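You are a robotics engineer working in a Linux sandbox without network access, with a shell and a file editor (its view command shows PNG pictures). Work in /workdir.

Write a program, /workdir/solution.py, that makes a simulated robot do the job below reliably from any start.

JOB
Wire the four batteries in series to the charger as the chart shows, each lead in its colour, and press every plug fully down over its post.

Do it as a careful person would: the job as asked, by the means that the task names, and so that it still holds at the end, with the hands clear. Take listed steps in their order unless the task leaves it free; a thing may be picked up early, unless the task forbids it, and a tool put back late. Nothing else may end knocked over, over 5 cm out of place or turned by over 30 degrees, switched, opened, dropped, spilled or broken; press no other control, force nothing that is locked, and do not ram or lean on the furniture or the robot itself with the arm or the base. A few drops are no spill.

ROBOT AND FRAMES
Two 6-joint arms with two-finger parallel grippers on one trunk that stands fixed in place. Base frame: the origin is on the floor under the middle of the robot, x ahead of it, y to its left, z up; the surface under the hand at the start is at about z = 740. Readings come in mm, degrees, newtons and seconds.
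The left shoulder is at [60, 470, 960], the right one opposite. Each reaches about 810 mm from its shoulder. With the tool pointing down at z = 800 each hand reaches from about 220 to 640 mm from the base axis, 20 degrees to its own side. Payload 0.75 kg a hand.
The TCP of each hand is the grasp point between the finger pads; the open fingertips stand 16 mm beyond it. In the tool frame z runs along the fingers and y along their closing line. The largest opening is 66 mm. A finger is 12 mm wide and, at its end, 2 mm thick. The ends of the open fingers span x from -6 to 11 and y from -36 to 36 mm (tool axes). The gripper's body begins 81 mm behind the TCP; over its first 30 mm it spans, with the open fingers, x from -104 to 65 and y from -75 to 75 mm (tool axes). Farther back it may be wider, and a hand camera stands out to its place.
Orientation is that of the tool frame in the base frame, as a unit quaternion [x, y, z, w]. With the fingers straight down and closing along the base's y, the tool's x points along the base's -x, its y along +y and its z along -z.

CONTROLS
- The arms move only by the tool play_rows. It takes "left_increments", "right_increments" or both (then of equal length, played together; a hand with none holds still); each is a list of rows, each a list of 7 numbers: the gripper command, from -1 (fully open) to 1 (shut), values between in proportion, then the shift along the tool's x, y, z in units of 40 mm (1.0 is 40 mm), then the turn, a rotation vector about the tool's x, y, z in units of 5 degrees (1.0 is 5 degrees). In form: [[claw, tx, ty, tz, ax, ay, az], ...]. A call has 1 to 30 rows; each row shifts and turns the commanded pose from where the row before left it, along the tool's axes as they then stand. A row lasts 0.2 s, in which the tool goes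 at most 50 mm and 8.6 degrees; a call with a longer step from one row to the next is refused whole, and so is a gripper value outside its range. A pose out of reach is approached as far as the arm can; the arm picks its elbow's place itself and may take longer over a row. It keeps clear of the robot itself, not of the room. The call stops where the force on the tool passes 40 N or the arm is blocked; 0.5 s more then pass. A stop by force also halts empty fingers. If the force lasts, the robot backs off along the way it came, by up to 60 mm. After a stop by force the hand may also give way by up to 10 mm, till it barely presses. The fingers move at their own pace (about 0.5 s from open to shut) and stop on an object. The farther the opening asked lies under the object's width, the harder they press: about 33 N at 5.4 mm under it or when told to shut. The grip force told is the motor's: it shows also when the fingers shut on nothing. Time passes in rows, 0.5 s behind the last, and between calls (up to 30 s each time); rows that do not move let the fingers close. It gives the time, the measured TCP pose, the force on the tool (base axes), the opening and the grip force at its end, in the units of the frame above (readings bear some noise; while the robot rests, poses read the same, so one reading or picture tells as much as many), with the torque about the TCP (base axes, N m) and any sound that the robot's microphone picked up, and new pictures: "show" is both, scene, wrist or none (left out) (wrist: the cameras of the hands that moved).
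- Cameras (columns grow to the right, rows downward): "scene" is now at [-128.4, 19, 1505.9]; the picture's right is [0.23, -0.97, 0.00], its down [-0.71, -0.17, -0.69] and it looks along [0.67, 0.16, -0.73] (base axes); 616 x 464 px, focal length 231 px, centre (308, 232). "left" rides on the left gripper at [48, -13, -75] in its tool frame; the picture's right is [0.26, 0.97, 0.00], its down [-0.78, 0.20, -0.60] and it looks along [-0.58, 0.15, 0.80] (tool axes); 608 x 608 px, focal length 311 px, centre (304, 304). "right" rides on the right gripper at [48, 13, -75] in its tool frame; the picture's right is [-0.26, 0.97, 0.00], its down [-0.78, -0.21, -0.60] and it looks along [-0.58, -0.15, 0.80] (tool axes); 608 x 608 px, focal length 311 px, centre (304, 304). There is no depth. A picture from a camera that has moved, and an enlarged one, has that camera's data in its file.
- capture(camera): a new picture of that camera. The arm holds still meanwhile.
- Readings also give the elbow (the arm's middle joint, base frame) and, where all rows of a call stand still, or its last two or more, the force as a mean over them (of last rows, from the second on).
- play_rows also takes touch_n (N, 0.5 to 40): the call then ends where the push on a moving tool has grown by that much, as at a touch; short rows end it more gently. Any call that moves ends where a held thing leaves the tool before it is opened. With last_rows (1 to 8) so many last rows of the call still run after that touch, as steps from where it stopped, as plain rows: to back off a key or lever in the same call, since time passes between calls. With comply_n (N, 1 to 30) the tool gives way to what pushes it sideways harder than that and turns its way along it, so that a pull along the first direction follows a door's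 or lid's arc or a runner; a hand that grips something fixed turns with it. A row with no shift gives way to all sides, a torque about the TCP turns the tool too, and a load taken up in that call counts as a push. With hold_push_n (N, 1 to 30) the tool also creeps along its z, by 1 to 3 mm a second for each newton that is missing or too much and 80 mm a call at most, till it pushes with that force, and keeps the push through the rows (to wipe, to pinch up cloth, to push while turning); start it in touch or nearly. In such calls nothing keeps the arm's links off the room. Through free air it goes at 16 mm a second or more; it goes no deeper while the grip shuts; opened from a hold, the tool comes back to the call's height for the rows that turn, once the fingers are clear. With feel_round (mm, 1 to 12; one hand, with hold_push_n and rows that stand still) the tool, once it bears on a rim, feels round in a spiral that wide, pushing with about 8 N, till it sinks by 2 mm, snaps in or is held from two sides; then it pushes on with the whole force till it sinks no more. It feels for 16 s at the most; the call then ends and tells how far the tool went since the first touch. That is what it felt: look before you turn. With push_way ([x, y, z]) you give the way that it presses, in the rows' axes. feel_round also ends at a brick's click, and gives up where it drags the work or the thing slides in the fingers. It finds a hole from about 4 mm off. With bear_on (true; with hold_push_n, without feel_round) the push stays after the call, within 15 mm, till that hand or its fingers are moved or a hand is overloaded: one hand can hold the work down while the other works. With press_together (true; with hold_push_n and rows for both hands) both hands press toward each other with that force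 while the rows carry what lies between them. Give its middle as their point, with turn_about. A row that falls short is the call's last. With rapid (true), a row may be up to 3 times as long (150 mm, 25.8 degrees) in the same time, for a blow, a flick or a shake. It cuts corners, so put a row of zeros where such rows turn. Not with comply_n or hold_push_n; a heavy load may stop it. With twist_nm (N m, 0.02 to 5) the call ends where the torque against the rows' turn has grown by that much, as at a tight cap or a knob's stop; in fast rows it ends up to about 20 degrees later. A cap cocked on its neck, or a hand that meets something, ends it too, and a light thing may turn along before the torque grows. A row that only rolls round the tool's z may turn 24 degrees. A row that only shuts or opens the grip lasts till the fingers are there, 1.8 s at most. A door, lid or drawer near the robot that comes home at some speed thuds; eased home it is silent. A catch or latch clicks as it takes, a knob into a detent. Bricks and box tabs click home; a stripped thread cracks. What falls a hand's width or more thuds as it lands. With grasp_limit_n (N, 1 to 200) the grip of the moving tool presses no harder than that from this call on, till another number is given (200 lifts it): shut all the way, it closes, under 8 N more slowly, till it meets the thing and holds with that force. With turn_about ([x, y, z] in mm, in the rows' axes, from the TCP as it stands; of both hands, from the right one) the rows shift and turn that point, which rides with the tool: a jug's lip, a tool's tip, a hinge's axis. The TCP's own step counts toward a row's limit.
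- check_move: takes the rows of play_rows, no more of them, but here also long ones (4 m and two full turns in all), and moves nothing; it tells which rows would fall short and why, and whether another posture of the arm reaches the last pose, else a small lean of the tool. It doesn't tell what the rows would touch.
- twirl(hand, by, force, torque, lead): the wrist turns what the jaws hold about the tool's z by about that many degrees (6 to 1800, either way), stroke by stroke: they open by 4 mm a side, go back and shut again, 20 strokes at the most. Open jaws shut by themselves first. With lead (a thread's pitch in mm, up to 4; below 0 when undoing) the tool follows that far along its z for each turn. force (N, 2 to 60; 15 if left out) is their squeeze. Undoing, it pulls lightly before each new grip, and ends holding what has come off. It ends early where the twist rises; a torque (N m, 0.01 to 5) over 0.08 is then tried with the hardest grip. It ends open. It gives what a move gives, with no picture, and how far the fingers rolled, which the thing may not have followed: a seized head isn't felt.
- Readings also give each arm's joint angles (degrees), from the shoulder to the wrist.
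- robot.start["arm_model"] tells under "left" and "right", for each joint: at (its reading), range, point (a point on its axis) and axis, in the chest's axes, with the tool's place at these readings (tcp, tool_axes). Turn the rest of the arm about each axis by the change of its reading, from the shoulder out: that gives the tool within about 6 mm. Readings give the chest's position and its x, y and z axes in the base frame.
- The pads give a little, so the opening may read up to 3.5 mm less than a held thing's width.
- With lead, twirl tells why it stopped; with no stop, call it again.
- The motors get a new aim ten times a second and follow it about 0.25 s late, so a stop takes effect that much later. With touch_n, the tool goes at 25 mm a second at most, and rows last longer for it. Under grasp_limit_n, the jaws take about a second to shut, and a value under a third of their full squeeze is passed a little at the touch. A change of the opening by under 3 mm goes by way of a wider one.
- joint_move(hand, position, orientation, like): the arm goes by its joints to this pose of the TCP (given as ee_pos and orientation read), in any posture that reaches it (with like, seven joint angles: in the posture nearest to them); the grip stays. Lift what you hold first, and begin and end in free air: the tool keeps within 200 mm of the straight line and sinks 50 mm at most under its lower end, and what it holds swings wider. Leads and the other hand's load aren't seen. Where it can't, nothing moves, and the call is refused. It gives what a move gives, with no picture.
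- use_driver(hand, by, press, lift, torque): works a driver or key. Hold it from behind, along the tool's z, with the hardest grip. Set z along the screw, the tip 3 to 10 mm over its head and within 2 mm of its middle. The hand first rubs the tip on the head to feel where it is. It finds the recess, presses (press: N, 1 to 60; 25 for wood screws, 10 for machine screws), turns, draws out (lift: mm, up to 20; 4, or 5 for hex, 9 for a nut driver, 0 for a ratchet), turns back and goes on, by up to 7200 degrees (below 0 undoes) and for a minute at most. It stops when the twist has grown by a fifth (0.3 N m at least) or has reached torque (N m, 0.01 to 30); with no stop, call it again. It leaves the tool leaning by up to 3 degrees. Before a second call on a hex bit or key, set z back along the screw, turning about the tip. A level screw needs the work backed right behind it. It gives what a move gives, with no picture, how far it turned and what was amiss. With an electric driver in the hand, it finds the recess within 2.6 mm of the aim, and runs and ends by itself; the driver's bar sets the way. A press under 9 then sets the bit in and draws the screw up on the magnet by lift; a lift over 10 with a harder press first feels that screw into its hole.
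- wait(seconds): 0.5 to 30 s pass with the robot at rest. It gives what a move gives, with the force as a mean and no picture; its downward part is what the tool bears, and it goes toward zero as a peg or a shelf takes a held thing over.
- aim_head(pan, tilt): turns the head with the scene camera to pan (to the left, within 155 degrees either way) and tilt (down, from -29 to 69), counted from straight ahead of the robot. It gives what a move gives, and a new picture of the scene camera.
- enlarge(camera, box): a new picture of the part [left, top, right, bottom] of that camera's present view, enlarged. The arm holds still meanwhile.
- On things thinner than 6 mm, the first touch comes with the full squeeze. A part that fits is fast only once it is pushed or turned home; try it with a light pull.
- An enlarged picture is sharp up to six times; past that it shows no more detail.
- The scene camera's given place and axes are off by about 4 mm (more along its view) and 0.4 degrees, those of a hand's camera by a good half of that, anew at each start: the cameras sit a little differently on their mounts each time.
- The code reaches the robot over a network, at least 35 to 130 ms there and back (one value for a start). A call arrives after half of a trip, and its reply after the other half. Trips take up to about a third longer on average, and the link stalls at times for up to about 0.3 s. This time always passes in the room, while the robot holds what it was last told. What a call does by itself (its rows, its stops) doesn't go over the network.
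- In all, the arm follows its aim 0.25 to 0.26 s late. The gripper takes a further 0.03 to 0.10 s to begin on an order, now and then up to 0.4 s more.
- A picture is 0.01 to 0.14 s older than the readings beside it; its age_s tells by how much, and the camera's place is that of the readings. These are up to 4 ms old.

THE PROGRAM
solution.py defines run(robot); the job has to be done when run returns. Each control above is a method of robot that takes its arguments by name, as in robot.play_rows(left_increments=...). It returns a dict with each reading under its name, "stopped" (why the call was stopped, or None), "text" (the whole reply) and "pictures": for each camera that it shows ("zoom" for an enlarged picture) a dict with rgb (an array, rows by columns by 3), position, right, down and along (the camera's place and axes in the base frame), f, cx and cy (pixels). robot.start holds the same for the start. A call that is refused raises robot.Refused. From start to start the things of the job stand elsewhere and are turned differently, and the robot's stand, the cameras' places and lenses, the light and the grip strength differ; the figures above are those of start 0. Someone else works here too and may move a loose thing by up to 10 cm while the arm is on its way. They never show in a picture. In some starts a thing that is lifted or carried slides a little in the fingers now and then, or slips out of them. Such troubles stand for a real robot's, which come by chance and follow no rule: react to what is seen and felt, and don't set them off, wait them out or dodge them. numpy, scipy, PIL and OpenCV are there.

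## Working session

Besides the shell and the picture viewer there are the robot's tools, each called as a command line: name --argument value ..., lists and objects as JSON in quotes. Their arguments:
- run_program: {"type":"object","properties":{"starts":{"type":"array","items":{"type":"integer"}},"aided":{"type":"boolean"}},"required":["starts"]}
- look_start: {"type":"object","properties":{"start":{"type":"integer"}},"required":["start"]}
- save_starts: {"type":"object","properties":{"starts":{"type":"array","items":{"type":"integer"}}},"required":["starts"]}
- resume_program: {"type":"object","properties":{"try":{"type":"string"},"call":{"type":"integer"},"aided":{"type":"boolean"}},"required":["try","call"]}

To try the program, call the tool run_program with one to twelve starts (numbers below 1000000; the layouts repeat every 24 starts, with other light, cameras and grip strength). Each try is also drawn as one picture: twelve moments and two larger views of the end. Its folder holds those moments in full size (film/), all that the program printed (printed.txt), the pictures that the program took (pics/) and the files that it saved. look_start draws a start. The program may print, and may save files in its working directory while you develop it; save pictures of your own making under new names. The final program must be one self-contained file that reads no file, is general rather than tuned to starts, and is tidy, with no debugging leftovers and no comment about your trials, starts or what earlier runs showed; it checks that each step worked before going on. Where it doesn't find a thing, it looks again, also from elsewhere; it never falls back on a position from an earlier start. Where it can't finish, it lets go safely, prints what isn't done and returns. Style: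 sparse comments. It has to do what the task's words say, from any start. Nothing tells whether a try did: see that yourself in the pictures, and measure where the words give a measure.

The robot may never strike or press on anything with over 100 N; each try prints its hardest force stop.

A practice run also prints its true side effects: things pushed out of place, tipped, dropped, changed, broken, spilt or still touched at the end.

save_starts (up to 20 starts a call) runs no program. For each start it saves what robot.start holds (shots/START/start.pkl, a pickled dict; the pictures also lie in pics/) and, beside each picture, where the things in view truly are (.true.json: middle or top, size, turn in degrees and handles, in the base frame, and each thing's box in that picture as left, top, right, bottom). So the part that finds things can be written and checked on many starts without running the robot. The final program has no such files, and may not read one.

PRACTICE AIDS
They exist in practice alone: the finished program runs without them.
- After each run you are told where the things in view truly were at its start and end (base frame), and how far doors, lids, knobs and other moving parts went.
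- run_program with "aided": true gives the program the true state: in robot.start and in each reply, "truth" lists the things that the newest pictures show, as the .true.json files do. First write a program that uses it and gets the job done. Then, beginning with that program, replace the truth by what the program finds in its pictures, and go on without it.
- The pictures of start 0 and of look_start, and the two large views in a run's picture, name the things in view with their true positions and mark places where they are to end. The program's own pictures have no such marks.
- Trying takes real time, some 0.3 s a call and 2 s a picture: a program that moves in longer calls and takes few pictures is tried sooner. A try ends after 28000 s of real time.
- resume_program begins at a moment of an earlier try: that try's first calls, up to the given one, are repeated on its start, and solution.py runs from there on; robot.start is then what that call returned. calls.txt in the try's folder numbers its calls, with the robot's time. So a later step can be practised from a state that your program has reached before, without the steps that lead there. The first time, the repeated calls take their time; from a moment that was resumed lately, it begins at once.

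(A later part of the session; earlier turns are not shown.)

View /workdir/viz/b.png

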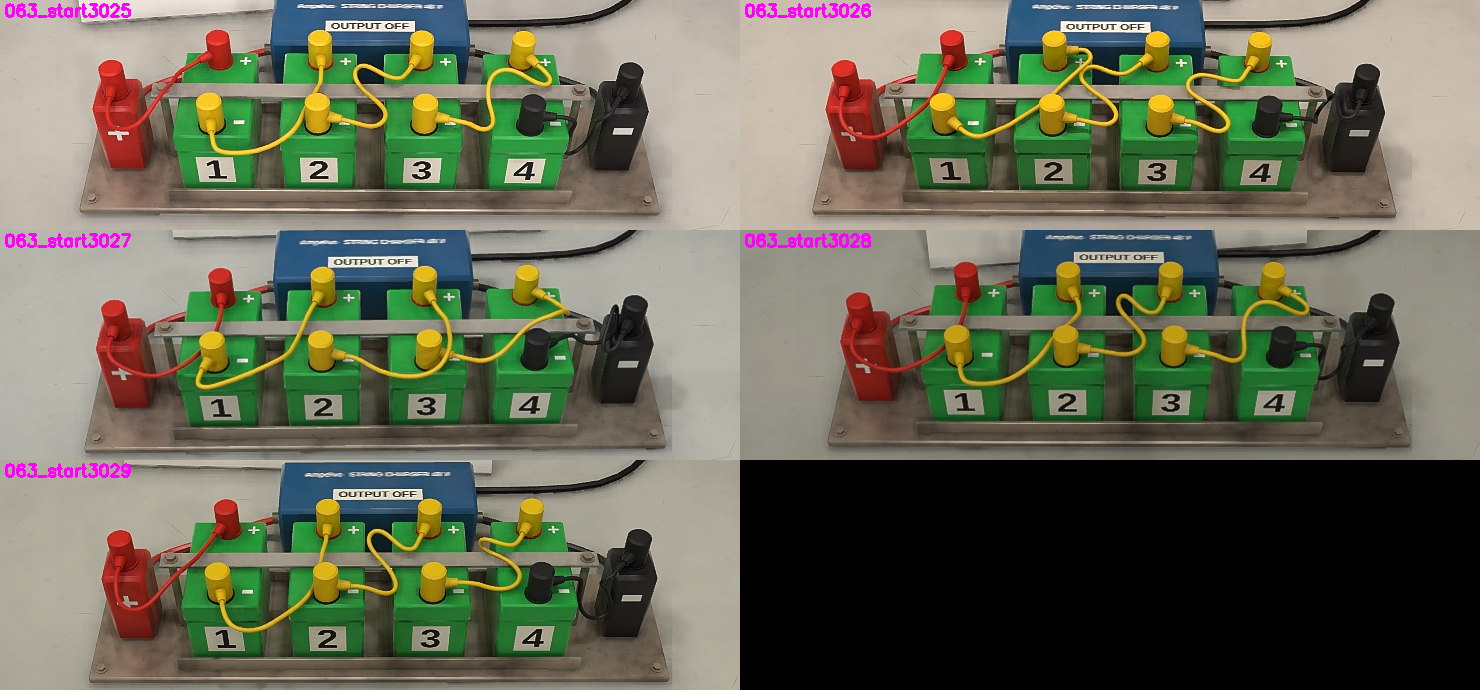

